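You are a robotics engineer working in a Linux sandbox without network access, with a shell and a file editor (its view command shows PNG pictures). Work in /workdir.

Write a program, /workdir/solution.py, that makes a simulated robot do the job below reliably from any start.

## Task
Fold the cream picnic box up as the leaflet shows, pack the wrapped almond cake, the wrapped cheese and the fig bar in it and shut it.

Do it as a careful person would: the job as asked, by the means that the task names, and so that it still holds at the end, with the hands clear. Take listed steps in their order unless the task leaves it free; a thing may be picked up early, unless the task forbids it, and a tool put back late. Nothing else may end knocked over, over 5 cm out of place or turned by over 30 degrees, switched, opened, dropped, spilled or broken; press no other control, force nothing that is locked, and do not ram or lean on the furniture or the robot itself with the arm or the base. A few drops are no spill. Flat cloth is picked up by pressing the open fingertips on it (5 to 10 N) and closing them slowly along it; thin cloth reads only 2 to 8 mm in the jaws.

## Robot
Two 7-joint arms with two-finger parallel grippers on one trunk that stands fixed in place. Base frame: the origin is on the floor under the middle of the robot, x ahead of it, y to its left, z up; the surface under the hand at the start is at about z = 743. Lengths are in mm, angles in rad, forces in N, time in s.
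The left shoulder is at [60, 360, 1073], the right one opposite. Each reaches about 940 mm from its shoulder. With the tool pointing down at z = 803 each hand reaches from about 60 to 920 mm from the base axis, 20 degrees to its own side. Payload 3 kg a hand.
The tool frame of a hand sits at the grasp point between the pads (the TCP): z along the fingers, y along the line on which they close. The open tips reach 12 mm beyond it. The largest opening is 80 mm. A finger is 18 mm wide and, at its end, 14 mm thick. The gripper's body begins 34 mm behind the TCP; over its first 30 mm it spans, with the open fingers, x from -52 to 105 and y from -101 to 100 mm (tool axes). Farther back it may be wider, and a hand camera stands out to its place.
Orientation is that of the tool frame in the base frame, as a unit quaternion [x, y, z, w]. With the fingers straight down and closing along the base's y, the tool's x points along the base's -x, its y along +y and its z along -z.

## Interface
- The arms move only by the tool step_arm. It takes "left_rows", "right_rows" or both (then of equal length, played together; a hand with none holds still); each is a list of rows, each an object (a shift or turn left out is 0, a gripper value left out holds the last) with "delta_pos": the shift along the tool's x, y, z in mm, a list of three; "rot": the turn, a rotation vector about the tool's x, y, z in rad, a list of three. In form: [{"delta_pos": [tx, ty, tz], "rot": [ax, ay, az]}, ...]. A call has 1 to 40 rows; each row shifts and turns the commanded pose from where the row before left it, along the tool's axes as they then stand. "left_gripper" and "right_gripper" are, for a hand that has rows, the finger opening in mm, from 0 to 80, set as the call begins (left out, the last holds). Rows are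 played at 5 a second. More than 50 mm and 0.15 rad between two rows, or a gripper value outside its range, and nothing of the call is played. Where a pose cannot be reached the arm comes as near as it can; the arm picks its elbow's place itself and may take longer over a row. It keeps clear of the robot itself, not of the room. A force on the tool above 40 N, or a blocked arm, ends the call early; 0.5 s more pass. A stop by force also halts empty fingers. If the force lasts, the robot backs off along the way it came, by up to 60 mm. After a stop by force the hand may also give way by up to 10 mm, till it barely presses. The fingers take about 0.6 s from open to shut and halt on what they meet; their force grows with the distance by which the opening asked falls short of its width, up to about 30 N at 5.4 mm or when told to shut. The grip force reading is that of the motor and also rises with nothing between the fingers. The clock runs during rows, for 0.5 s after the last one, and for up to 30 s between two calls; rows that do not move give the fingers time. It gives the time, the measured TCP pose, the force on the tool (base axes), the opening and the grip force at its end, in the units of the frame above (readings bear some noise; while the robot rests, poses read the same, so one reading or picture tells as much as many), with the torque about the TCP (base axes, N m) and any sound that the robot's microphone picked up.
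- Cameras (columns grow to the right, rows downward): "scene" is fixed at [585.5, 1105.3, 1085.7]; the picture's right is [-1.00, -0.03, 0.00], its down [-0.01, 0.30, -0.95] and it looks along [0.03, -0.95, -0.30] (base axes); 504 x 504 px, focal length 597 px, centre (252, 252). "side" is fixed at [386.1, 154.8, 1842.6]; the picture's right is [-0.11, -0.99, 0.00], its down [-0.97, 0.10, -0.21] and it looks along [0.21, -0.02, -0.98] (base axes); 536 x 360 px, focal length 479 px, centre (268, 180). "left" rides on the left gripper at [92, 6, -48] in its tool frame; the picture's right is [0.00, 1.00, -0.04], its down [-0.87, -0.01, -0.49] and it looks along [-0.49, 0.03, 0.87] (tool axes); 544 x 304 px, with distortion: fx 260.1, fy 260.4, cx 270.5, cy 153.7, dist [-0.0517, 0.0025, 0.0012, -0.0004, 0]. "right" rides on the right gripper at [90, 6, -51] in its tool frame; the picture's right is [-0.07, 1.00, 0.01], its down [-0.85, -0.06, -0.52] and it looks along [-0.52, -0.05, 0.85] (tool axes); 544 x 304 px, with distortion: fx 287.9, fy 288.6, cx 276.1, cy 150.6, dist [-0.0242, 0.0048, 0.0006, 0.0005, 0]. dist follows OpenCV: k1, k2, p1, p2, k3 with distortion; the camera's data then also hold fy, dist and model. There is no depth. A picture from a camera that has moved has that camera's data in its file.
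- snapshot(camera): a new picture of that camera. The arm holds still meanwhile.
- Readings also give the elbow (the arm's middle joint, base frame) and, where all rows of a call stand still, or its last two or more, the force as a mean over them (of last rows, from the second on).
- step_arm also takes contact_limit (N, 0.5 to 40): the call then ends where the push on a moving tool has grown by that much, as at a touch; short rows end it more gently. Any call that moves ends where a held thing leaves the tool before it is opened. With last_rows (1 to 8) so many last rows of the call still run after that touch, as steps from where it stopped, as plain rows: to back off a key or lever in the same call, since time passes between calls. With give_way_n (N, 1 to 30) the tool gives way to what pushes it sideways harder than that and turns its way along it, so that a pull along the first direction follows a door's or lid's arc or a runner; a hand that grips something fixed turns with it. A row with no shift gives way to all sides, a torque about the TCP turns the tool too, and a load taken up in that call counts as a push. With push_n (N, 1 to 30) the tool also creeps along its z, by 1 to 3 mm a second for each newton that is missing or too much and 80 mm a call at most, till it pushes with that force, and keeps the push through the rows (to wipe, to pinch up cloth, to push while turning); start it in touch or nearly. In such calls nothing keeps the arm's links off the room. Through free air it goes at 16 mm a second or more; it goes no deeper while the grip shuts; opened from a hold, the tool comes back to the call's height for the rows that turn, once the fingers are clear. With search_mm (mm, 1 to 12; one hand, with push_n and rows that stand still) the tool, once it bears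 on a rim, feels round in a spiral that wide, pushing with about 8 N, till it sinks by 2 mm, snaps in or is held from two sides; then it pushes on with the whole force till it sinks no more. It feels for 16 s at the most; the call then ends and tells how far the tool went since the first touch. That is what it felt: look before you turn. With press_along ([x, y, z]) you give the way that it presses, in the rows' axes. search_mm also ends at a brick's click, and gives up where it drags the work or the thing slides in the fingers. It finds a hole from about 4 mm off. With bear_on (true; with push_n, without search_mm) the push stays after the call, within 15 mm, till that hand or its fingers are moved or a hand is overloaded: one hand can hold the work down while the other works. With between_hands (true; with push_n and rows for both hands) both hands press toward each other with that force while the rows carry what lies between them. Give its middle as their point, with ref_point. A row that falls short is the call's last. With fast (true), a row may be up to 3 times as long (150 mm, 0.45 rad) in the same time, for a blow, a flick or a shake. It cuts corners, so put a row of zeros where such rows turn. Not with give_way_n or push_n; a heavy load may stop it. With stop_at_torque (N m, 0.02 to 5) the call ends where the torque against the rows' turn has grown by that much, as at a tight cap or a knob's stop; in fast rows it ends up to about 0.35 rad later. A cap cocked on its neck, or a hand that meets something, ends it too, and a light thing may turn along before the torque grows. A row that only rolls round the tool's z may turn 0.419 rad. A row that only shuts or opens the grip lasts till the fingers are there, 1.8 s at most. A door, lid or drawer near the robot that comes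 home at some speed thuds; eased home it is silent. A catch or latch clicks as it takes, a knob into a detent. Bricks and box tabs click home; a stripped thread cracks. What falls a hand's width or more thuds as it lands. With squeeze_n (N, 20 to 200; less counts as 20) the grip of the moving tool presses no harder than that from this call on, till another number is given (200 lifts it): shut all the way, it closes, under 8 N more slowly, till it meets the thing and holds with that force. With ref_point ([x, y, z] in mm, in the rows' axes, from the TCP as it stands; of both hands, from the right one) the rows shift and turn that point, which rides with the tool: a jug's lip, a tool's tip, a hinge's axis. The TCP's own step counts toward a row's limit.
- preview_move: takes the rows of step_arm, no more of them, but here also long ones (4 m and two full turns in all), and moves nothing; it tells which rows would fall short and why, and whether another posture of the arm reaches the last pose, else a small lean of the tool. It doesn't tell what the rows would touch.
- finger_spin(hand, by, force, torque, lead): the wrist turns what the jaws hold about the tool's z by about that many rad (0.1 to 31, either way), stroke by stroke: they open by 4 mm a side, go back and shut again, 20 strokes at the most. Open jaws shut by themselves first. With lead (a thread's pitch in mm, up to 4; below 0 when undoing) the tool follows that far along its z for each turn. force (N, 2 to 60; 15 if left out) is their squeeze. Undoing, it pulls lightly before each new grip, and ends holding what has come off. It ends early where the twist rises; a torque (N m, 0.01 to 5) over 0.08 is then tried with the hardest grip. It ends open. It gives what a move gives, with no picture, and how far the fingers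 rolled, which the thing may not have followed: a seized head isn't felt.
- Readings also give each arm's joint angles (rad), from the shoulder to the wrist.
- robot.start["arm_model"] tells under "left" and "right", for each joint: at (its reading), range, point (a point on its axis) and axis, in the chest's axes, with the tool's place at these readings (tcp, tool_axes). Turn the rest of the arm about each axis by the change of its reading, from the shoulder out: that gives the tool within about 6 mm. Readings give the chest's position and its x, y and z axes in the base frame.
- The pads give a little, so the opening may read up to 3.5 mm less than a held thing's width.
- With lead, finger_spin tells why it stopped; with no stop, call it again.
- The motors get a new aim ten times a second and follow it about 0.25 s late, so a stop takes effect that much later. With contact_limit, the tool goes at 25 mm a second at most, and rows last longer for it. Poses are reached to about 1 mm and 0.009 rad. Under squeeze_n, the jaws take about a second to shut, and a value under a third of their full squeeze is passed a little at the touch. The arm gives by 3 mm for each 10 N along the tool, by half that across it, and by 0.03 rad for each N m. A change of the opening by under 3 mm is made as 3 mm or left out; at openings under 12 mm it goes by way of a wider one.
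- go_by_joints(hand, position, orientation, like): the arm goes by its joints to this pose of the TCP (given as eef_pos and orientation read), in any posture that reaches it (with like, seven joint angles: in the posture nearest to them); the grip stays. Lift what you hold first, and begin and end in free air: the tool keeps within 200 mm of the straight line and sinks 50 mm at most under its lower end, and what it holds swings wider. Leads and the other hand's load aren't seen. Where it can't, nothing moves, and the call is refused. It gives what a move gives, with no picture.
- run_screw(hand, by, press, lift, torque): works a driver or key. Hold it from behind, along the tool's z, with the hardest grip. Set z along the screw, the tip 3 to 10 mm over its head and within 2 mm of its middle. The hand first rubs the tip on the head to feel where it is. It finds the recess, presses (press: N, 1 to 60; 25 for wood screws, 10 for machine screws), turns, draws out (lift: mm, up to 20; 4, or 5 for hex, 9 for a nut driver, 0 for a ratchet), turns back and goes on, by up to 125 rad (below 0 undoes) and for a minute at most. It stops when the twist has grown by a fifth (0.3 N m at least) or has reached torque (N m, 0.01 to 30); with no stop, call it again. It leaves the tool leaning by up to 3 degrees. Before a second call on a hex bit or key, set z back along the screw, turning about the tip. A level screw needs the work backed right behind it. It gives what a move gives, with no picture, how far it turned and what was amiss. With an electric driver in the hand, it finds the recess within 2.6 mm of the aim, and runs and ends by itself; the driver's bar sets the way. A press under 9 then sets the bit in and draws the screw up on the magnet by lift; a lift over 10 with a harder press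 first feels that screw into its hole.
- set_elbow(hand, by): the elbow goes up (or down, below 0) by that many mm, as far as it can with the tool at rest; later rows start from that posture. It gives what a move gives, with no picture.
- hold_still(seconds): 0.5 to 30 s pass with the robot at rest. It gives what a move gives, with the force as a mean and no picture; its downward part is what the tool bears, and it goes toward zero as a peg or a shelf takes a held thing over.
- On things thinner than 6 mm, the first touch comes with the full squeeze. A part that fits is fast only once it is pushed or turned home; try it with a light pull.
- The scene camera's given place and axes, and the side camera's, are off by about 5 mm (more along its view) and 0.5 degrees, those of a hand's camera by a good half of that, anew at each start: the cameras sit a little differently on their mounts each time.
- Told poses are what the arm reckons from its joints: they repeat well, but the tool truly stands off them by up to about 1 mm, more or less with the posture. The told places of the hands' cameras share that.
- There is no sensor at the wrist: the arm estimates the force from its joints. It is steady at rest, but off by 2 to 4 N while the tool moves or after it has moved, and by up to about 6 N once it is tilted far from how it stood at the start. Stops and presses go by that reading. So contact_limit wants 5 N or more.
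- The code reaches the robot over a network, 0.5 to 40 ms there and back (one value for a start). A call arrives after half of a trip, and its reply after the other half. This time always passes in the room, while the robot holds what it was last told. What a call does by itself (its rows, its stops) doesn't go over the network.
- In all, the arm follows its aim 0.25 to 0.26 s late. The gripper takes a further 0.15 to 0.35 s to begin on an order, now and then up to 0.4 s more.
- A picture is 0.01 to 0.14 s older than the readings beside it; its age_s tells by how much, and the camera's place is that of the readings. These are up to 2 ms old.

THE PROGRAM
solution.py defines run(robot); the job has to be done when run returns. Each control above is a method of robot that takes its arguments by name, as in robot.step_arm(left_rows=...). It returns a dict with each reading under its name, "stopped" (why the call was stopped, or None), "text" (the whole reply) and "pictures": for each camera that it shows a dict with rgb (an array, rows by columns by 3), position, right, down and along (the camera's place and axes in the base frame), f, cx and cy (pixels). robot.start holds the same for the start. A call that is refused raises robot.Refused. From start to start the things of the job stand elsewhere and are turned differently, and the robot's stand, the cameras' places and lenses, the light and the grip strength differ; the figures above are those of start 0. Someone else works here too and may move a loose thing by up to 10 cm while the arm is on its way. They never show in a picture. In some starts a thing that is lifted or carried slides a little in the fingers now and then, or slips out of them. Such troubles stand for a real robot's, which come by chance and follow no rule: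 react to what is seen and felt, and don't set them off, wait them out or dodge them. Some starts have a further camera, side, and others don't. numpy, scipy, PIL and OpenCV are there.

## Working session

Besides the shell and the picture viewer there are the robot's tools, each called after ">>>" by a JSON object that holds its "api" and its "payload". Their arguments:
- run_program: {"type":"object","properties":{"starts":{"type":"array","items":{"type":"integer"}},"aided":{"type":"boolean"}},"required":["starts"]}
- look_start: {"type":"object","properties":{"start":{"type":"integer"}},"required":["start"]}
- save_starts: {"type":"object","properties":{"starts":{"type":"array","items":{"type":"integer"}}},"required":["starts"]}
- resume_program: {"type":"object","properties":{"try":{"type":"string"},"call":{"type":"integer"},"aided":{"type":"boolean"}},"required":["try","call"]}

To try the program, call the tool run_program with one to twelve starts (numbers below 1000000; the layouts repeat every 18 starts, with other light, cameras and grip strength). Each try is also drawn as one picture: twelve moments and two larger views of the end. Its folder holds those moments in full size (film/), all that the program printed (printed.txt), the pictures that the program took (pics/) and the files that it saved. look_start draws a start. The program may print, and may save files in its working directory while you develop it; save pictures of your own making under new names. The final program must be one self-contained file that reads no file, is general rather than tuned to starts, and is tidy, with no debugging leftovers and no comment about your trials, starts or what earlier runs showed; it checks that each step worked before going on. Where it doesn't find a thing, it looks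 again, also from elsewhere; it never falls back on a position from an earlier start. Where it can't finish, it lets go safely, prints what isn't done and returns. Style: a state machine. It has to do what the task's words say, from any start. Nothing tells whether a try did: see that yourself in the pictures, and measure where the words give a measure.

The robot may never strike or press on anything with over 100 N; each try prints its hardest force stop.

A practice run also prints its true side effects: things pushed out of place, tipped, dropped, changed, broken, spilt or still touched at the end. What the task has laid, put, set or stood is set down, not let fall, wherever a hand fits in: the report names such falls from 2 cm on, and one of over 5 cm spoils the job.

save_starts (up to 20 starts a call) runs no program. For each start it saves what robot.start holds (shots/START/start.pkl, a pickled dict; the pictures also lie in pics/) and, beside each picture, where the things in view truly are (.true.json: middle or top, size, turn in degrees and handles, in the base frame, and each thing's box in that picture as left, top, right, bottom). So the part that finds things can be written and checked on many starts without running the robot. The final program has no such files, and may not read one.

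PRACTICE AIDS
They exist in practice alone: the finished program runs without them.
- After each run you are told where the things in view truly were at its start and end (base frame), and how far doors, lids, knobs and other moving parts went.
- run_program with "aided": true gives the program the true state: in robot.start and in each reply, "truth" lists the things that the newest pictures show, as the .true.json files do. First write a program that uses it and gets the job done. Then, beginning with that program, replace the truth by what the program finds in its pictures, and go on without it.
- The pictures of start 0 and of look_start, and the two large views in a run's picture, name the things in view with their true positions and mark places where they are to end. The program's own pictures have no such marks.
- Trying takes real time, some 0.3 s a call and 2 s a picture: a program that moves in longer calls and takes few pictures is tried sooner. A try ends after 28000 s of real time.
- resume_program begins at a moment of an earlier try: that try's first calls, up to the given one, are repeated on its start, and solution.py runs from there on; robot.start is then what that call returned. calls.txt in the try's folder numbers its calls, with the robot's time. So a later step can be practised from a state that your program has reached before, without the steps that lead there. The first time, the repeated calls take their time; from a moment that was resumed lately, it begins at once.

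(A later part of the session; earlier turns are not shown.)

>>> {"api": "run_program", "payload": {"starts": [1,2,3,4,5,6,7,11], "aided": true}}

```text
start 1: the program ran to its end; ended at 545 s after 335 calls; force stops 0; side effects: wj box lid is still touched; picture: runs/056_start1/film.png
truly, at the start (base frame, mm): cream picnic box middle [617.0, 280.0, 751.0], turned 8.0 degrees; wrapped almond cake middle [674.0, -123.0, 771.0], turned 47.0 degrees; cream picnic box inside top [617.0, 282.0, 752.0], turned 8.0 degrees; wrapped cheese middle [594.0, -99.0, 770.0], turned -101.0 degrees; fig bar middle [744.0, -165.0, 770.0], turned -103.0 degrees; cream picnic box left side middle [496.0, 264.0, 751.0], turned to 0.0 degrees (shut 90.0, open 0.0); picnic serving board middle [667.0, -130.0, 755.0], turned 74.0 degrees; cream picnic box left front ear middle [513.0, 137.0, 751.0], turned to -0.0 degrees (shut 90.0, open 0.0); cream picnic box left back ear middle [479.0, 389.0, 751.0], turned to 0.0 degrees (shut 90.0, open 0.0); cream picnic box front wall middle [634.0, 154.0, 751.0], turned to -0.0 degrees (shut 90.0, open 0.0); cream picnic box back wall middle [600.0, 406.0, 751.0], turned to -0.0 degrees (shut 90.0, open 0.0); cream picnic box wall top middle [638.0, 125.0, 751.0], turned to -0.0 degrees (shut 90.0, open 0.0); cream picnic box inner wall middle [641.0, 97.0, 751.0], turned to 0.0 degrees (shut 90.0, open 0.0); cream picnic box left lid wing middle [472.0, 516.0, 751.0], turned to 0.0 degrees (shut 90.0, open 0.0); cream picnic box right side middle [738.0, 296.0, 751.0], turned to 0.0 degrees (shut 90.0, open 0.0); cream picnic box lid middle [584.0, 527.0, 751.0], turned to 0.0 degrees (shut 90.0, open 0.0)
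truly, at the end (base frame, mm): cream picnic box middle [577.0, 142.0, 751.0], turned 32.0 degrees; wrapped almond cake middle [530.0, 149.0, 763.0], turned 122.0 degrees; cream picnic box inside top [576.0, 143.0, 752.0], turned 32.0 degrees; wrapped cheese middle [593.0, 188.0, 762.0], turned -59.0 degrees; fig bar middle [602.0, 102.0, 762.0], turned -149.0 degrees; cream picnic box lid flap middle [557.0, 174.0, 994.0], turned to 61.9 degrees (shut 90.0, open 0.0); cream picnic box wall top middle [629.0, 58.0, 803.0], turned to 78.8 degrees (shut 90.0, open 0.0); cream picnic box front wall middle [630.0, 55.0, 777.0], turned to 89.6 degrees (shut 90.0, open 0.0); cream picnic box inner wall middle [627.0, 61.0, 778.0], turned to 100.3 degrees (shut 90.0, open 0.0); cream picnic box left front ear middle [571.0, 23.0, 777.0], turned to 89.6 degrees (shut 90.0, open 0.0); cream picnic box right front ear middle [686.0, 94.0, 777.0], turned to 89.6 degrees (shut 90.0, open 0.0); cream picnic box lid middle [533.0, 212.0, 895.0], turned to 19.3 degrees (shut 90.0, open 0.0); cream picnic box left lid wing middle [465.0, 145.0, 894.0], turned to 87.0 degrees (shut 90.0, open 0.0); cream picnic box right lid wing middle [623.0, 243.0, 894.0], turned to 88.6 degrees (shut 90.0, open 0.0); cream picnic box left side middle [494.0, 91.0, 777.0], turned to 88.7 degrees (shut 90.0, open 0.0); cream picnic box right side middle [659.0, 193.0, 777.0], turned to 88.8 degrees (shut 90.0, open 0.0)
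truly, parts that move: cream picnic box left side turns from 90 (shut) to 0 (open) degrees: 0 at the start, 0 to 133.6 on the way, 88.7 at the end; cream picnic box left front ear turns from 90 (shut) to 0 (open) degrees: -0 at the start, -0.3 to 124.7 on the way, 89.6 at the end; cream picnic box left back ear turns from 90 (shut) to 0 (open) degrees: 0 at the start, 0 to 167.2 on the way, 96.2 at the end; cream picnic box front wall turns from 90 (shut) to 0 (open) degrees: -0 at the start, -0.9 to 90.5 on the way, 89.6 at the end; cream picnic box back wall turns from 90 (shut) to 0 (open) degrees: -0 at the start, -0.9 to 22 on the way, 22 at the end; cream picnic box wall top turns from 90 (shut) to 0 (open) degrees: -0 at the start, -0 to 96.6 on the way, 78.8 at the end; cream picnic box inner wall turns from 90 (shut) to 0 (open) degrees: 0 at the start, 0 to 112.4 on the way, 100.3 at the end; cream picnic box left lid wing turns from 90 (shut) to 0 (open) degrees: 0 at the start, 0 to 152.4 on the way, 87 at the end

start 2: the program ran to its end; ended at 593 s after 358 calls; force stops 0; side effects: none; picture: runs/056_start2/film.png
truly, at the start (base frame, mm): cream picnic box middle [593.0, 171.0, 748.0], turned 9.0 degrees; wrapped almond cake middle [553.0, -179.0, 767.0], turned 14.0 degrees; cream picnic box inside top [592.0, 172.0, 749.0], turned 9.0 degrees; wrapped cheese middle [643.0, -174.0, 767.0], turned -87.0 degrees; fig bar middle [727.0, -145.0, 765.0], turned 78.0 degrees; cream picnic box back wall middle [572.0, 296.0, 748.0], turned to -0.0 degrees (shut 90.0, open 0.0); cream picnic box right back ear middle [693.0, 315.0, 748.0], turned to 0.0 degrees (shut 90.0, open 0.0); cream picnic box lid middle [553.0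, 417.0, 748.0], turned to 0.0 degrees (shut 90.0, open 0.0); cream picnic box left back ear middle [452.0, 276.0, 748.0], turned to 0.0 degrees (shut 90.0, open 0.0); cream picnic box right side middle [713.0, 190.0, 748.0], turned to 0.0 degrees (shut 90.0, open 0.0); cream picnic box right lid wing middle [663.0, 438.0, 748.0], turned to 0.0 degrees (shut 90.0, open 0.0); cream picnic box left side middle [472.0, 151.0, 748.0], turned to 0.0 degrees (shut 90.0, open 0.0); cream picnic box left lid wing middle [441.0, 402.0, 748.0], turned to 0.0 degrees (shut 90.0, open 0.0); picnic serving board middle [638.0, -172.0, 752.0], turned 95.0 degrees; cream picnic box front wall middle [613.0, 45.0, 748.0], turned to -0.0 degrees (shut 90.0, open 0.0); cream picnic box lid flap middle [534.0, 533.0, 748.0], turned to 0.0 degrees (shut 90.0, open 0.0)
truly, at the end (base frame, mm): cream picnic box middle [601.0, 167.0, 748.0], turned 24.0 degrees; wrapped almond cake middle [557.0, 183.0, 759.0], turned 114.0 degrees; cream picnic box inside top [600.0, 169.0, 749.0], turned 24.0 degrees; wrapped cheese middle [622.0, 208.0, 759.0], turned -66.0 degrees; fig bar middle [619.0, 126.0, 757.0], turned 24.0 degrees; cream picnic box wall top middle [641.0, 77.0, 799.0], turned to 78.5 degrees (shut 90.0, open 0.0); cream picnic box front wall middle [642.0, 74.0, 773.0], turned to 89.6 degrees (shut 90.0, open 0.0); cream picnic box lid flap middle [638.0, 84.0, 778.0], turned to 89.9 degrees (shut 90.0, open 0.0); cream picnic box inner wall middle [639.0, 81.0, 775.0], turned to 100.6 degrees (shut 90.0, open 0.0); cream picnic box back wall middle [559.0, 260.0, 773.0], turned to 89.8 degrees (shut 90.0, open 0.0); cream picnic box left front ear middle [579.0, 50.0,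 774.0], turned to 89.6 degrees (shut 90.0, open 0.0); cream picnic box left back ear middle [499.0, 227.0, 774.0], turned to 93.9 degrees (shut 90.0, open 0.0); cream picnic box right front ear middle [702.0, 105.0, 774.0], turned to 89.6 degrees (shut 90.0, open 0.0); cream picnic box lid middle [599.0, 172.0, 799.0], turned to 90.2 degrees (shut 90.0, open 0.0); cream picnic box left lid wing middle [499.0, 123.0, 805.0], turned to -18.5 degrees (shut 90.0, open 0.0); picnic serving board middle [638.0, -172.0, 752.0], turned 95.0 degrees
truly, parts that move: cream picnic box back wall turns from 90 (shut) to 0 (open) degrees: -0 at the start, -0.9 to 90.7 on the way, 89.8 at the end; cream picnic box right back ear turns from 90 (shut) to 0 (open) degrees: 0 at the start, 0 to 155.3 on the way, 89.6 at the end; cream picnic box lid turns from 90 (shut) to 0 (open) degrees: 0 at the start, -5.5 to 90.2 on the way, 90.2 at the end; cream picnic box left back ear turns from 90 (shut) to 0 (open) degrees: 0 at the start, -0.9 to 164.7 on the way, 93.9 at the end; cream picnic box right side turns from 90 (shut) to 0 (open) degrees: 0 at the start, 0 to 131.4 on the way, 89.2 at the end; cream picnic box right lid wing turns from 90 (shut) to 0 (open) degrees: 0 at the start, 0 to 170.7 on the way, 93.4 at the end; cream picnic box left side turns from 90 (shut) to 0 (open) degrees: 0 at the start, 0 to 135 on the way, 89.1 at the end; cream picnic box left lid wing turns from 90 (shut) to 0 (open) degrees: 0 at the start, -18.5 to 70 on the way, -18.5 at the end

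start 3: the program ran to its end; ended at 65 s after 39 calls; force stops 1, the hardest at 40 N; side effects: wj box left side is still touched; wj box leaflet is still touched; picture: runs/056_start3/film.png
truly, at the start (base frame, mm): cream picnic box middle [482.0, 212.0, 741.0], turned 6.0 degrees; wrapped almond cake middle [440.0, -116.0, 760.0], turned -125.0 degrees; cream picnic box inside top [482.0, 214.0, 742.0], turned 6.0 degrees; wrapped cheese middle [520.0, -169.0, 758.0], turned -46.0 degrees; fig bar middle [561.0, -233.0, 757.0], turned -134.0 degrees; picnic serving board middle [510.0, -172.0, 744.0], turned 50.0 degrees; cream picnic box back wall middle [469.0, 339.0, 741.0], turned to -0.0 degrees (shut 90.0, open 0.0); cream picnic box right back ear middle [591.0, 351.0, 741.0], turned to 0.0 degrees (shut 90.0, open 0.0); cream picnic box right side middle [603.0, 225.0, 741.0], turned to 0.0 degrees (shut 90.0, open 0.0); cream picnic box left back ear middle [348.0, 326.0, 741.0], turned to 0.0 degrees (shut 90.0, open 0.0); cream picnic box lid middle [457.0, 460.0, 741.0], turned to 0.0 degrees (shut 90.0, open 0.0); cream picnic box left side middle [360.0, 200.0, 741.0], turned to 0.0 degrees (shut 90.0, open 0.0); cream picnic box right lid wing middle [568.0, 475.0, 741.0], turned to 0.0 degrees (shut 90.0, open 0.0); cream picnic box front wall middle [495.0, 86.0, 741.0], turned to -0.0 degrees (shut 90.0, open 0.0); cream picnic box inner wall middle [500.0, 29.0, 741.0], turned to 0.0 degrees (shut 90.0, open 0.0); cream picnic box right front ear middle [616.0, 98.0, 741.0], turned to -0.0 degrees (shut 90.0, open 0.0)
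truly, at the end (base frame, mm): cream picnic box middle [524.0, 303.0, 741.0], turned 3.0 degrees; wrapped almond cake middle [440.0, -116.0, 760.0], turned -125.0 degrees; cream picnic box inside top [524.0, 305.0, 742.0], turned 3.0 degrees; wrapped cheese middle [520.0, -169.0, 758.0], turned -46.0 degrees; fig bar middle [561.0, -233.0, 757.0], turned -134.0 degrees; cream picnic box right back ear middle [620.0, 435.0, 765.0], turned to 0.1 degrees (shut 90.0, open 0.0); cream picnic box left side middle [424.0, 298.0, 766.0], turned to 80.1 degrees (shut 90.0, open 0.0); cream picnic box left front ear middle [430.0, 171.0, 766.0], turned to -0.2 degrees (shut 90.0, open 0.0); cream picnic box front wall middle [531.0, 176.0, 741.0], turned to 0.2 degrees (shut 90.0, open 0.0); cream picnic box right side middle [627.0, 309.0, 766.0], turned to 76.3 degrees (shut 90.0, open 0.0); cream picnic box right lid wing middle [624.0, 561.0, 741.0], turned to 0.2 degrees (shut 90.0, open 0.0); cream picnic box wall top middle [532.0, 147.0, 741.0], turned to 0.1 degrees (shut 90.0, open 0.0); cream picnic box back wall middle [518.0, 430.0, 741.0], turned to -0.0 degrees (shut 90.0, open 0.0); cream picnic box inner wall middle [534.0, 119.0, 741.0], turned to -0.0 degrees (shut 90.0, open 0.0); picnic box leaflet middle [822.0, 355.0, 872.0], turned -71.0 degrees; cream picnic box left back ear middle [417.0, 425.0, 766.0], turned to 0.1 degrees (shut 90.0, open 0.0)
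truly, parts that move: cream picnic box back wall turns from 90 (shut) to 0 (open) degrees: -0 at the start, -1.3 to 1.5 on the way, -0 at the end; cream picnic box right back ear turns from 90 (shut) to 0 (open) degrees: 0 at the start, 0 to 1.3 on the way, 0.1 at the end; cream picnic box right side turns from 90 (shut) to 0 (open) degrees: 0 at the start, 0 to 133.4 on the way, 76.3 at the end; cream picnic box left back ear turns from 90 (shut) to 0 (open) degrees: 0 at the start, 0 to 1.3 on the way, 0.1 at the end; cream picnic box lid turns from 90 (shut) to 0 (open) degrees: 0 at the start, 0 to 0 on the way, 0 at the end; cream picnic box left side turns from 90 (shut) to 0 (open) degrees: 0 at the start, 0 to 133.3 on the way, 80.1 at the end; cream picnic box right lid wing turns from 90 (shut) to 0 (open) degrees: 0 at the start, 0 to 0.2 on the way, 0.2 at the end; cream picnic box front wall turns from 90 (shut) to 0 (open) degrees: -0 at the start, -0 to 1 on the way, 0.2 at the end

start 4: the program ran to its end; ended at 0 s after 1 calls; force stops 0; side effects: none; picture: runs/056_start4/film.png
truly, at the start (base frame, mm): cream picnic box middle [516.0, 189.0, 735.0], turned 22.0 degrees; wrapped almond cake middle [623.0, -272.0, 755.0], turned 115.0 degrees; cream picnic box inside top [515.0, 191.0, 737.0], turned 22.0 degrees; wrapped cheese middle [594.0, -185.0, 754.0], turned 20.0 degrees; fig bar middle [540.0, -117.0, 754.0], turned 28.0 degrees; cream picnic box front wall middle [564.0, 72.0, 735.0], turned to -0.0 degrees (shut 90.0, open 0.0); picnic serving board middle [586.0, -198.0, 739.0], turned -153.0 degrees; cream picnic box right side middle [629.0, 236.0, 735.0], turned to 0.0 degrees (shut 90.0, open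 0.0); cream picnic box left side middle [403.0, 143.0, 735.0], turned to 0.0 degrees (shut 90.0, open 0.0); cream picnic box wall top middle [575.0, 45.0, 735.0], turned to -0.0 degrees (shut 90.0, open 0.0); cream picnic box back wall middle [467.0, 307.0, 735.0], turned to -0.0 degrees (shut 90.0, open 0.0); cream picnic box right front ear middle [677.0, 118.0, 735.0], turned to -0.0 degrees (shut 90.0, open 0.0); cream picnic box inner wall middle [586.0, 19.0, 735.0], turned to 0.0 degrees (shut 90.0, open 0.0); cream picnic box left front ear middle [451.0, 25.0, 735.0], turned to -0.0 degrees (shut 90.0, open 0.0); cream picnic box right back ear middle [581.0, 353.0, 735.0], turned to 0.0 degrees (shut 90.0, open 0.0); cream picnic box left back ear middle [355.0, 261.0, 735.0], turned to 0.0 degrees (shut 90.0, open 0.0)
truly, at the end (base frame, mm): cream picnic box middle [516.0, 189.0, 735.0], turned 22.0 degrees; wrapped almond cake middle [623.0, -272.0, 755.0], turned 115.0 degrees; cream picnic box inside top [515.0, 191.0, 737.0], turned 22.0 degrees; wrapped cheese middle [594.0, -185.0, 754.0], turned 20.0 degrees; fig bar middle [540.0, -117.0, 754.0], turned 28.0 degrees; cream picnic box front wall middle [564.0, 72.0, 735.0], turned to -0.0 degrees (shut 90.0, open 0.0); picnic serving board middle [586.0, -198.0, 739.0], turned -153.0 degrees; cream picnic box right side middle [629.0, 236.0, 735.0], turned to 0.0 degrees (shut 90.0, open 0.0); cream picnic box left side middle [403.0, 143.0, 735.0], turned to 0.0 degrees (shut 90.0, open 0.0); cream picnic box wall top middle [575.0, 45.0, 735.0], turned to -0.0 degrees (shut 90.0, open 0.0); cream picnic box back wall middle [467.0, 307.0, 735.0], turned to -0.0 degrees (shut 90.0, open 0.0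); cream picnic box right front ear middle [677.0, 118.0, 735.0], turned to -0.0 degrees (shut 90.0, open 0.0); cream picnic box inner wall middle [586.0, 19.0, 735.0], turned to 0.0 degrees (shut 90.0, open 0.0); cream picnic box left front ear middle [451.0, 25.0, 735.0], turned to -0.0 degrees (shut 90.0, open 0.0); cream picnic box right back ear middle [581.0, 353.0, 735.0], turned to 0.0 degrees (shut 90.0, open 0.0); cream picnic box left back ear middle [355.0, 261.0, 735.0], turned to 0.0 degrees (shut 90.0, open 0.0)
truly, parts that move: cream picnic box front wall turns from 90 (shut) to 0 (open) degrees: -0 at the start, -0 to -0 on the way, -0 at the end; cream picnic box right side turns from 90 (shut) to 0 (open) degrees: 0 at the start, 0 to 0 on the way, 0 at the end; cream picnic box left side turns from 90 (shut) to 0 (open) degrees: 0 at the start, 0 to 0 on the way, 0 at the end; cream picnic box wall top turns from 90 (shut) to 0 (open) degrees: -0 at the start, -0 to -0 on the way, -0 at the end; cream picnic box back wall turns from 90 (shut) to 0 (open) degrees: -0 at the start, -0 to -0 on the way, -0 at the end; cream picnic box right front ear turns from 90 (shut) to 0 (open) degrees: -0 at the start, -0 to -0 on the way, -0 at the end; cream picnic box inner wall turns from 90 (shut) to 0 (open) degrees: 0 at the start, 0 to 0 on the way, 0 at the end; cream picnic box left front ear turns from 90 (shut) to 0 (open) degrees: -0 at the start, -0 to -0 on the way, -0 at the end

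start 5: the program ran to its end; ended at 61 s after 33 calls; force stops 0; side effects: none; picture: runs/056_start5/film.png
truly, at the start (base frame, mm): cream picnic box middle [572.0, 84.0, 740.0], turned 5.0 degrees; wrapped almond cake middle [694.0, -378.0, 759.0], turned 104.0 degrees; cream picnic box inside top [572.0, 85.0, 741.0], turned 5.0 degrees; wrapped cheese middle [599.0, -372.0, 758.0], turned -83.0 degrees; fig bar middle [537.0, -355.0, 758.0], turned 90.0 degrees; cream picnic box left side middle [450.0, 73.0, 740.0], turned to 0.0 degrees (shut 90.0, open 0.0); picnic serving board middle [618.0, -367.0, 744.0], turned -88.0 degrees; cream picnic box left front ear middle [462.0, -54.0, 740.0], turned to -0.0 degrees (shut 90.0, open 0.0); cream picnic box left back ear middle [439.0, 199.0, 740.0], turned to 0.0 degrees (shut 90.0, open 0.0); cream picnic box front wall middle [583.0, -43.0, 740.0], turned to -0.0 degrees (shut 90.0, open 0.0); cream picnic box back wall middle [561.0, 210.0, 740.0], turned to -0.0 degrees (shut 90.0, open 0.0); cream picnic box wall top middle [586.0, -72.0, 740.0], turned to -0.0 degrees (shut 90.0, open 0.0); cream picnic box inner wall middle [588.0, -100.0, 740.0], turned to 0.0 degrees (shut 90.0, open 0.0); cream picnic box right side middle [694.0, 94.0, 740.0], turned to 0.0 degrees (shut 90.0, open 0.0); cream picnic box right front ear middle [705.0, -33.0, 740.0], turned to -0.0 degrees (shut 90.0, open 0.0); cream picnic box right back ear middle [682.0, 220.0, 740.0], turned to 0.0 degrees (shut 90.0, open 0.0)
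truly, at the end (base frame, mm): cream picnic box middle [448.0, 298.0, 740.0], turned 3.0 degrees; wrapped almond cake middle [694.0, -378.0, 759.0], turned 104.0 degrees; cream picnic box inside top [448.0, 299.0, 742.0], turned 3.0 degrees; wrapped cheese middle [599.0, -372.0, 758.0], turned -83.0 degrees; fig bar middle [537.0, -355.0, 758.0], turned 90.0 degrees; cream picnic box right back ear middle [551.0, 429.0, 762.0], turned to 1.3 degrees (shut 90.0, open 0.0); cream picnic box right front ear middle [564.0, 176.0, 762.0], turned to 0.1 degrees (shut 90.0, open 0.0); cream picnic box right lid wing middle [548.0, 555.0, 740.0], turned to 0.1 degrees (shut 90.0, open 0.0); cream picnic box inner wall middle [457.0, 113.0, 740.0], turned to 0.3 degrees (shut 90.0, open 0.0); cream picnic box wall top middle [455.0, 142.0, 740.0], turned to 0.5 degrees (shut 90.0, open 0.0); cream picnic box front wall middle [454.0, 170.0, 740.0], turned to 0.0 degrees (shut 90.0, open 0.0); cream picnic box back wall middle [442.0, 425.0, 740.0], turned to -0.0 degrees (shut 90.0, open 0.0); cream picnic box lid middle [436.0, 547.0, 740.0], turned to 0.0 degrees (shut 90.0, open 0.0); cream picnic box left front ear middle [353.0, 165.0, 765.0], turned to -3.9 degrees (shut 90.0, open 0.0); cream picnic box right side middle [558.0, 303.0, 762.0], turned to 58.1 degrees (shut 90.0, open 0.0); cream picnic box left back ear middle [340.0, 419.0, 765.0], turned to -4.4 degrees (shut 90.0, open 0.0)
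truly, parts that move: cream picnic box left side turns from 90 (shut) to 0 (open) degrees: 0 at the start, 0 to 143.6 on the way, 83.1 at the end; cream picnic box left front ear turns from 90 (shut) to 0 (open) degrees: -0 at the start, -16.5 to -0 on the way, -3.9 at the end; cream picnic box left back ear turns from 90 (shut) to 0 (open) degrees: 0 at the start, -16.8 to 1.3 on the way, -4.4 at the end; cream picnic box front wall turns from 90 (shut) to 0 (open) degrees: -0 at the start, -0 to 1 on the way, 0 at the end; cream picnic box back wall turns from 90 (shut) to 0 (open) degrees: -0 at the start, -1.3 to 1 on the way, -0 at the end; cream picnic box wall top turns from 90 (shut) to 0 (open) degrees: -0 at the start, -0 to 0.5 on the way, 0.5 at the end; cream picnic box inner wall turns from 90 (shut) to 0 (open) degrees: 0 at the start, 0 to 0.3 on the way, 0.3 at the end; cream picnic box right side turns from 90 (shut) to 0 (open) degrees: 0 at the start, 0 to 103.4 on the way, 58.1 at the end

start 6: the program ran to its end; ended at 604 s after 363 calls; force stops 0; side effects: none; picture: runs/056_start6/film.png
truly, at the start (base frame, mm): cream picnic box middle [578.0, 199.0, 746.0], turned 4.0 degrees; wrapped almond cake middle [797.0, -108.0, 765.0], turned -141.0 degrees; cream picnic box inside top [578.0, 201.0, 747.0], turned 4.0 degrees; wrapped cheese middle [764.0, -190.0, 764.0], turned -178.0 degrees; fig bar middle [725.0, -266.0, 764.0], turned 125.0 degrees; cream picnic box right side middle [700.0, 207.0, 746.0], turned to 0.0 degrees (shut 90.0, open 0.0); cream picnic box back wall middle [570.0, 326.0, 746.0], turned to -0.0 degrees (shut 90.0, open 0.0); picnic serving board middle [757.0, -183.0, 750.0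], turned -28.0 degrees; cream picnic box right back ear middle [692.0, 333.0, 746.0], turned to 0.0 degrees (shut 90.0, open 0.0); cream picnic box left side middle [456.0, 191.0, 746.0], turned to 0.0 degrees (shut 90.0, open 0.0); cream picnic box front wall middle [587.0, 72.0, 746.0], turned to -0.0 degrees (shut 90.0, open 0.0); cream picnic box right front ear middle [709.0, 80.0, 746.0], turned to -0.0 degrees (shut 90.0, open 0.0); cream picnic box left back ear middle [448.0, 317.0, 746.0], turned to 0.0 degrees (shut 90.0, open 0.0); cream picnic box wall top middle [589.0, 43.0, 746.0], turned to -0.0 degrees (shut 90.0, open 0.0); cream picnic box inner wall middle [591.0, 15.0, 746.0], turned to 0.0 degrees (shut 90.0, open 0.0); cream picnic box left front ear middle [465.0, 64.0, 746.0], turned to -0.0 degrees (shut 90.0, open 0.0)
truly, at the end (base frame, mm): cream picnic box middle [576.0, 143.0, 746.0], turned 33.0 degrees; wrapped almond cake middle [532.0, 148.0, 756.0], turned -57.0 degrees; cream picnic box inside top [575.0, 144.0, 747.0], turned 33.0 degrees; wrapped cheese middle [592.0, 189.0, 756.0], turned -57.0 degrees; fig bar middle [602.0, 104.0, 756.0], turned 33.0 degrees; cream picnic box wall top middle [630.0, 60.0, 797.0], turned to 80.2 degrees (shut 90.0, open 0.0); cream picnic box back wall middle [520.0, 229.0, 771.0], turned to 87.6 degrees (shut 90.0, open 0.0); cream picnic box front wall middle [631.0, 57.0, 771.0], turned to 89.5 degrees (shut 90.0, open 0.0); cream picnic box inner wall middle [628.0, 63.0, 773.0], turned to 98.9 degrees (shut 90.0, open 0.0); cream picnic box lid flap middle [625.0, 67.0, 772.0], turned to 86.2 degrees (shut 90.0, open 0.0); cream picnic box left back ear middle [465.0, 188.0, 771.0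], turned to 89.7 degrees (shut 90.0, open 0.0); cream picnic box right front ear middle [686.0, 97.0, 771.0], turned to 89.6 degrees (shut 90.0, open 0.0); cream picnic box left front ear middle [573.0, 23.0, 771.0], turned to 89.6 degrees (shut 90.0, open 0.0); cream picnic box lid middle [572.0, 149.0, 795.0], turned to 93.6 degrees (shut 90.0, open 0.0); cream picnic box left lid wing middle [496.0, 96.0, 774.0], turned to 88.9 degrees (shut 90.0, open 0.0); cream picnic box right lid wing middle [651.0, 196.0, 774.0], turned to 88.8 degrees (shut 90.0, open 0.0)
truly, parts that move: cream picnic box right side turns from 90 (shut) to 0 (open) degrees: 0 at the start, 0 to 127.9 on the way, 89.4 at the end; cream picnic box back wall turns from 90 (shut) to 0 (open) degrees: -0 at the start, -1 to 90.5 on the way, 87.6 at the end; cream picnic box right back ear turns from 90 (shut) to 0 (open) degrees: 0 at the start, 0 to 154.9 on the way, 89.7 at the end; cream picnic box left side turns from 90 (shut) to 0 (open) degrees: 0 at the start, 0 to 137.2 on the way, 89.4 at the end; cream picnic box front wall turns from 90 (shut) to 0 (open) degrees: -0 at the start, -0 to 90.6 on the way, 89.5 at the end; cream picnic box right front ear turns from 90 (shut) to 0 (open) degrees: -0 at the start, -0 to 131.3 on the way, 89.6 at the end; cream picnic box left back ear turns from 90 (shut) to 0 (open) degrees: 0 at the start, -4.1 to 162.8 on the way, 89.7 at the end; cream picnic box wall top turns from 90 (shut) to 0 (open) degrees: -0 at the start, -0 to 98.1 on the way, 80.2 at the end

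start 7: the program ran to its end; ended at 598 s after 349 calls; force stops 0; side effects: none; picture: runs/056_start7/film.png
truly, at the start (base frame, mm): cream picnic box middle [533.0, 279.0, 743.0], turned 11.0 degrees; wrapped almond cake middle [710.0, -35.0, 762.0], turned -173.0 degrees; cream picnic box inside top [532.0, 281.0, 744.0], turned 11.0 degrees; wrapped cheese middle [749.0, -134.0, 761.0], turned -37.0 degrees; fig bar middle [773.0, -204.0, 761.0], turned 40.0 degrees; cream picnic box left side middle [413.0, 257.0, 743.0], turned to 0.0 degrees (shut 90.0, open 0.0); cream picnic box left back ear middle [390.0, 381.0, 743.0], turned to 0.0 degrees (shut 90.0, open 0.0); cream picnic box back wall middle [509.0, 404.0, 743.0], turned to -0.0 degrees (shut 90.0, open 0.0); cream picnic box left front ear middle [436.0, 132.0, 743.0], turned to -0.0 degrees (shut 90.0, open 0.0); cream picnic box front wall middle [556.0, 154.0, 743.0], turned to -0.0 degrees (shut 90.0, open 0.0); cream picnic box wall top middle [561.0, 126.0, 743.0], turned to -0.0 degrees (shut 90.0, open 0.0); cream picnic box right side middle [653.0, 301.0, 743.0], turned to 0.0 degrees (shut 90.0, open 0.0); cream picnic box inner wall middle [566.0, 98.0, 743.0], turned to 0.0 degrees (shut 90.0, open 0.0); cream picnic box right back ear middle [629.0, 426.0, 743.0], turned to 0.0 degrees (shut 90.0, open 0.0); cream picnic box left lid wing middle [376.0, 507.0, 743.0], turned to 0.0 degrees (shut 90.0, open 0.0); cream picnic box right front ear middle [676.0, 176.0, 743.0], turned to -0.0 degrees (shut 90.0, open 0.0)
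truly, at the end (base frame, mm): cream picnic box middle [576.0, 146.0, 743.0], turned 32.0 degrees; wrapped almond cake middle [530.0, 155.0, 755.0], turned -58.0 degrees; cream picnic box inside top [575.0, 147.0, 744.0], turned 32.0 degrees; wrapped cheese middle [592.0, 191.0, 754.0], turned 122.0 degrees; fig bar middle [599.0, 108.0, 753.0], turned 32.0 degrees; cream picnic box wall top middle [628.0, 62.0, 794.0], turned to 78.8 degrees (shut 90.0, open 0.0); cream picnic box front wall middle [630.0, 60.0, 768.0], turned to 89.6 degrees (shut 90.0, open 0.0); cream picnic box back wall middle [521.0, 233.0, 768.0], turned to 87.5 degrees (shut 90.0, open 0.0); cream picnic box inner wall middle [626.0, 66.0, 770.0], turned to 100.2 degrees (shut 90.0, open 0.0); cream picnic box lid flap middle [623.0, 69.0, 772.0], turned to 87.1 degrees (shut 90.0, open 0.0); cream picnic box left back ear middle [465.0, 193.0, 769.0], turned to 89.6 degrees (shut 90.0, open 0.0); cream picnic box right front ear middle [685.0, 98.0, 769.0], turned to 89.6 degrees (shut 90.0, open 0.0); cream picnic box left front ear middle [570.0, 27.0, 769.0], turned to 89.6 degrees (shut 90.0, open 0.0); cream picnic box right back ear middle [581.0, 266.0, 769.0], turned to 89.6 degrees (shut 90.0, open 0.0); picnic serving board middle [756.0, -118.0, 747.0], turned 29.0 degrees; cream picnic box lid middle [572.0, 152.0, 793.0], turned to 92.7 degrees (shut 90.0, open 0.0)
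truly, parts that move: cream picnic box left side turns from 90 (shut) to 0 (open) degrees: 0 at the start, 0 to 136.3 on the way, 89.3 at the end; cream picnic box left back ear turns from 90 (shut) to 0 (open) degrees: 0 at the start, -2.6 to 165.3 on the way, 89.6 at the end; cream picnic box back wall turns from 90 (shut) to 0 (open) degrees: -0 at the start, -0.9 to 90.5 on the way, 87.5 at the end; cream picnic box left front ear turns from 90 (shut) to 0 (open) degrees: -0 at the start, -2.5 to 127.9 on the way, 89.6 at the end; cream picnic box front wall turns from 90 (shut) to 0 (open) degrees: -0 at the start, -0.9 to 90.8 on the way, 89.6 at the end; cream picnic box wall top turns from 90 (shut) to 0 (open) degrees: -0 at the start, -0 to 96.8 on the way, 78.8 at the end; cream picnic box right side turns from 90 (shut) to 0 (open) degrees: 0 at the start, 0 to 132.4 on the way, 89.3 at the end; cream picnic box inner wall turns from 90 (shut) to 0 (open) degrees: 0 at the start, 0 to 111 on the way, 100.2 at the end

start 11: the program ran to its end; ended at 590 s after 350 calls; force stops 0; side effects: none; picture: runs/056_start11/film.png
truly, at the start (base frame, mm): cream picnic box middle [653.0, 129.0, 746.0], turned -4.0 degrees; wrapped almond cake middle [628.0, -186.0, 766.0], turned 3.0 degrees; cream picnic box inside top [653.0, 131.0, 748.0], turned -4.0 degrees; wrapped cheese middle [541.0, -159.0, 765.0], turned 78.0 degrees; fig bar middle [461.0, -142.0, 764.0], turned 71.0 degrees; picnic serving board middle [565.0, -167.0, 750.0], turned -103.0 degrees; cream picnic box left side middle [531.0, 137.0, 746.0], turned to 0.0 degrees (shut 90.0, open 0.0); cream picnic box left back ear middle [539.0, 263.0, 746.0],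 turned to 0.0 degrees (shut 90.0, open 0.0); cream picnic box back wall middle [661.0, 256.0, 746.0], turned to -0.0 degrees (shut 90.0, open 0.0); cream picnic box left front ear middle [523.0, 9.0, 746.0], turned to -0.0 degrees (shut 90.0, open 0.0); cream picnic box front wall middle [645.0, 2.0, 746.0], turned to -0.0 degrees (shut 90.0, open 0.0); cream picnic box wall top middle [643.0, -27.0, 746.0], turned to -0.0 degrees (shut 90.0, open 0.0); cream picnic box inner wall middle [641.0, -55.0, 746.0], turned to 0.0 degrees (shut 90.0, open 0.0); cream picnic box right side middle [775.0, 121.0, 746.0], turned to 0.0 degrees (shut 90.0, open 0.0); cream picnic box right back ear middle [783.0, 248.0, 746.0], turned to 0.0 degrees (shut 90.0, open 0.0); cream picnic box right front ear middle [767.0, -6.0, 746.0], turned to -0.0 degrees (shut 90.0, open 0.0)
truly, at the end (base frame, mm): cream picnic box middle [577.0, 145.0, 746.0], turned 33.0 degrees; wrapped almond cake middle [532.0, 150.0, 758.0], turned 123.0 degrees; cream picnic box inside top [576.0, 146.0, 748.0], turned 33.0 degrees; wrapped cheese middle [592.0, 190.0, 757.0], turned 123.0 degrees; fig bar middle [602.0, 106.0, 756.0], turned 33.0 degrees; cream picnic box wall top middle [631.0, 62.0, 798.0], turned to 78.8 degrees (shut 90.0, open 0.0); cream picnic box front wall middle [632.0, 59.0, 772.0], turned to 89.6 degrees (shut 90.0, open 0.0); cream picnic box inner wall middle [628.0, 65.0, 773.0], turned to 100.3 degrees (shut 90.0, open 0.0); cream picnic box back wall middle [521.0, 231.0, 772.0], turned to 87.7 degrees (shut 90.0, open 0.0); cream picnic box lid flap middle [626.0, 69.0, 770.0], turned to 85.6 degrees (shut 90.0, open 0.0); cream picnic box right front ear middle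 [687.0, 99.0, 772.0], turned to 89.6 degrees (shut 90.0, open 0.0); cream picnic box right back ear middle [581.0, 264.0, 772.0], turned to 89.7 degrees (shut 90.0, open 0.0); cream picnic box left front ear middle [574.0, 25.0, 772.0], turned to 89.6 degrees (shut 90.0, open 0.0); cream picnic box left back ear middle [466.0, 190.0, 772.0], turned to 89.8 degrees (shut 90.0, open 0.0); cream picnic box lid middle [573.0, 150.0, 794.0], turned to 94.2 degrees (shut 90.0, open 0.0); cream picnic box right lid wing middle [652.0, 198.0, 774.0], turned to 88.7 degrees (shut 90.0, open 0.0)
truly, parts that move: cream picnic box left side turns from 90 (shut) to 0 (open) degrees: 0 at the start, 0 to 134.2 on the way, 89.6 at the end; cream picnic box left back ear turns from 90 (shut) to 0 (open) degrees: 0 at the start, 0 to 165.7 on the way, 89.8 at the end; cream picnic box back wall turns from 90 (shut) to 0 (open) degrees: -0 at the start, -0.8 to 90.5 on the way, 87.7 at the end; cream picnic box left front ear turns from 90 (shut) to 0 (open) degrees: -0 at the start, -0.1 to 125.2 on the way, 89.6 at the end; cream picnic box front wall turns from 90 (shut) to 0 (open) degrees: -0 at the start, -1.6 to 90.6 on the way, 89.6 at the end; cream picnic box wall top turns from 90 (shut) to 0 (open) degrees: -0 at the start, -0 to 97.2 on the way, 78.8 at the end; cream picnic box inner wall turns from 90 (shut) to 0 (open) degrees: 0 at the start, 0 to 114.6 on the way, 100.3 at the end; cream picnic box right side turns from 90 (shut) to 0 (open) degrees: 0 at the start, 0 to 134.4 on the way, 89.6 at the end
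```

```bash
cd /workdir && python3 tv.py 56 -q | sed 's/ (right hand): the held thing left the tool/ R held/g; s/|find_blank@0 |fold_sides@9//; s/|fold_//g; s/_food//g; s/_front//g'
```

```text
056_start1  F30 back_ears@34 front_ears@51 |raise@67 |roll@80 |lock@93 [98 heard: click, click] back@108 wings@132 F32 |find@150 |pick@161 |place@210 |find@215 |pick@226 |place@253 [255 STOP row 4 R held] |find@258 |pick@269 |place@320 |shut_lid@325 [334 SHORT l row 26: the arm would meet the other arm; short by 8.0 mm and 0.0 rad)] [335 SHORT l row 1: the arm would meet the other arm; short by 18.0 mm and 0.0 rad)] <<SETBACK out of reach, approached as far as the arm can: row 1 (row 1: the arm would meet the other arm; short by 18.0 mm and 0.0 rad>> END L=89 R=89 LF=90 RF=90 LB=96 RB=89 F=90 T=79 I=100 B=22 Lid=19 LW=87 RW=89 Fl=62 cake(-36,31,14) cheese(38,31,13) fig(0,-47,13)
056_start2  F30 back_ears@34 front_ears@51 |raise@67 |roll@80 |lock@93 [94 STOP row 3 R held] [98 heard: click, click] back@108 wings@132 |find@150 |pick@161 |place@216 |find@221 |pick@232 |place@259 |find@264 |pick@275 |place@326 [328 SHORT r row 4: the arm is stretched; short by 6.0 mm and 0.0 rad)] |shut_lid@331 END L=89 R=89 LF=90 RF=90 LB=94 RB=90 F=90 T=78 I=101 B=90 Lid=90 LW=-18 RW=93 Fl=90 cake(-34,32,13) cheese(36,29,13) fig(0,-45,11)
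056_start3  back_ears@34 [39 STOP row 4 (left hand): the force on the tool passed its limit at 40 N ] <<SETBACK stopped in row 4 (left hand): the force on the tool passed its limit at 40 N (the readings are from after the stop); the commanded pose is now the measured one>> END L=80 R=76 cake(-105,-414,21) cheese(-28,-471,19) fig(10,-537,18)
056_start4 |find_blank@0 <<SETBACK the box does not look as expected>> END  cake(-75,-468,22) cheese(-69,-376,21) fig(-93,-293,21)
056_start5  <<SETBACK the box does not look as expected>> END L=83 R=58 LF=-4 LB=-4 RB=1 cake(213,-687,21) cheese(119,-676,20) fig(58,-656,20)
056_start6  back_ears@35 front_ears@52 |raise@68 |roll@81 |lock@94 [99 heard: click, click] back@109 wings@133 F32 |find@151 |pick@162 |place@211 |find@216 |pick@227 [251 STOP row 1 R held] [262 STOP row 1 R held] [267 STOP row 1 R held] [273 STOP row 4 R held] |place@274 |find@279 |pick@290 |place@331 |shut_lid@336 END L=89 R=89 LF=90 RF=90 LB=90 RB=90 F=90 T=80 I=99 B=88 Lid=94 LW=89 RW=89 Fl=86 cake(-34,28,12) cheese(39,30,12) fig(1,-47,12)
056_start7  back_ears@34 front_ears@51 |raise@67 |roll@80 |lock@93 [94 STOP row 3 R held] [98 heard: click, click] back@108 wings@132 |find@150 |pick@161 |place@208 |find@213 |pick@224 |place@249 [250 STOP row 8 R held] |find@255 |pick@266 |place@317 |shut_lid@322 END L=89 R=89 LF=90 RF=90 LB=90 RB=90 F=90 T=79 I=100 B=88 Lid=93 LW=89 RW=88 Fl=87 cake(-34,32,14) cheese(38,30,13) fig(0,-45,12)
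056_start11  F33 back_ears@34 front_ears@51 |raise@67 |roll@80 |lock@93 [98 heard: click, click] back@108 wings@132 |find@150 |pick@161 |place@210 |find@215 |pick@226 |place@253 |find@258 |pick@269 |place@318 |shut_lid@323 END L=90 R=90 LF=90 RF=90 LB=90 RB=90 F=90 T=79 I=100 B=88 Lid=94 LW=89 RW=89 Fl=86 cake(-35,29,14) cheese(37,30,13) fig(0,-46,12)
```

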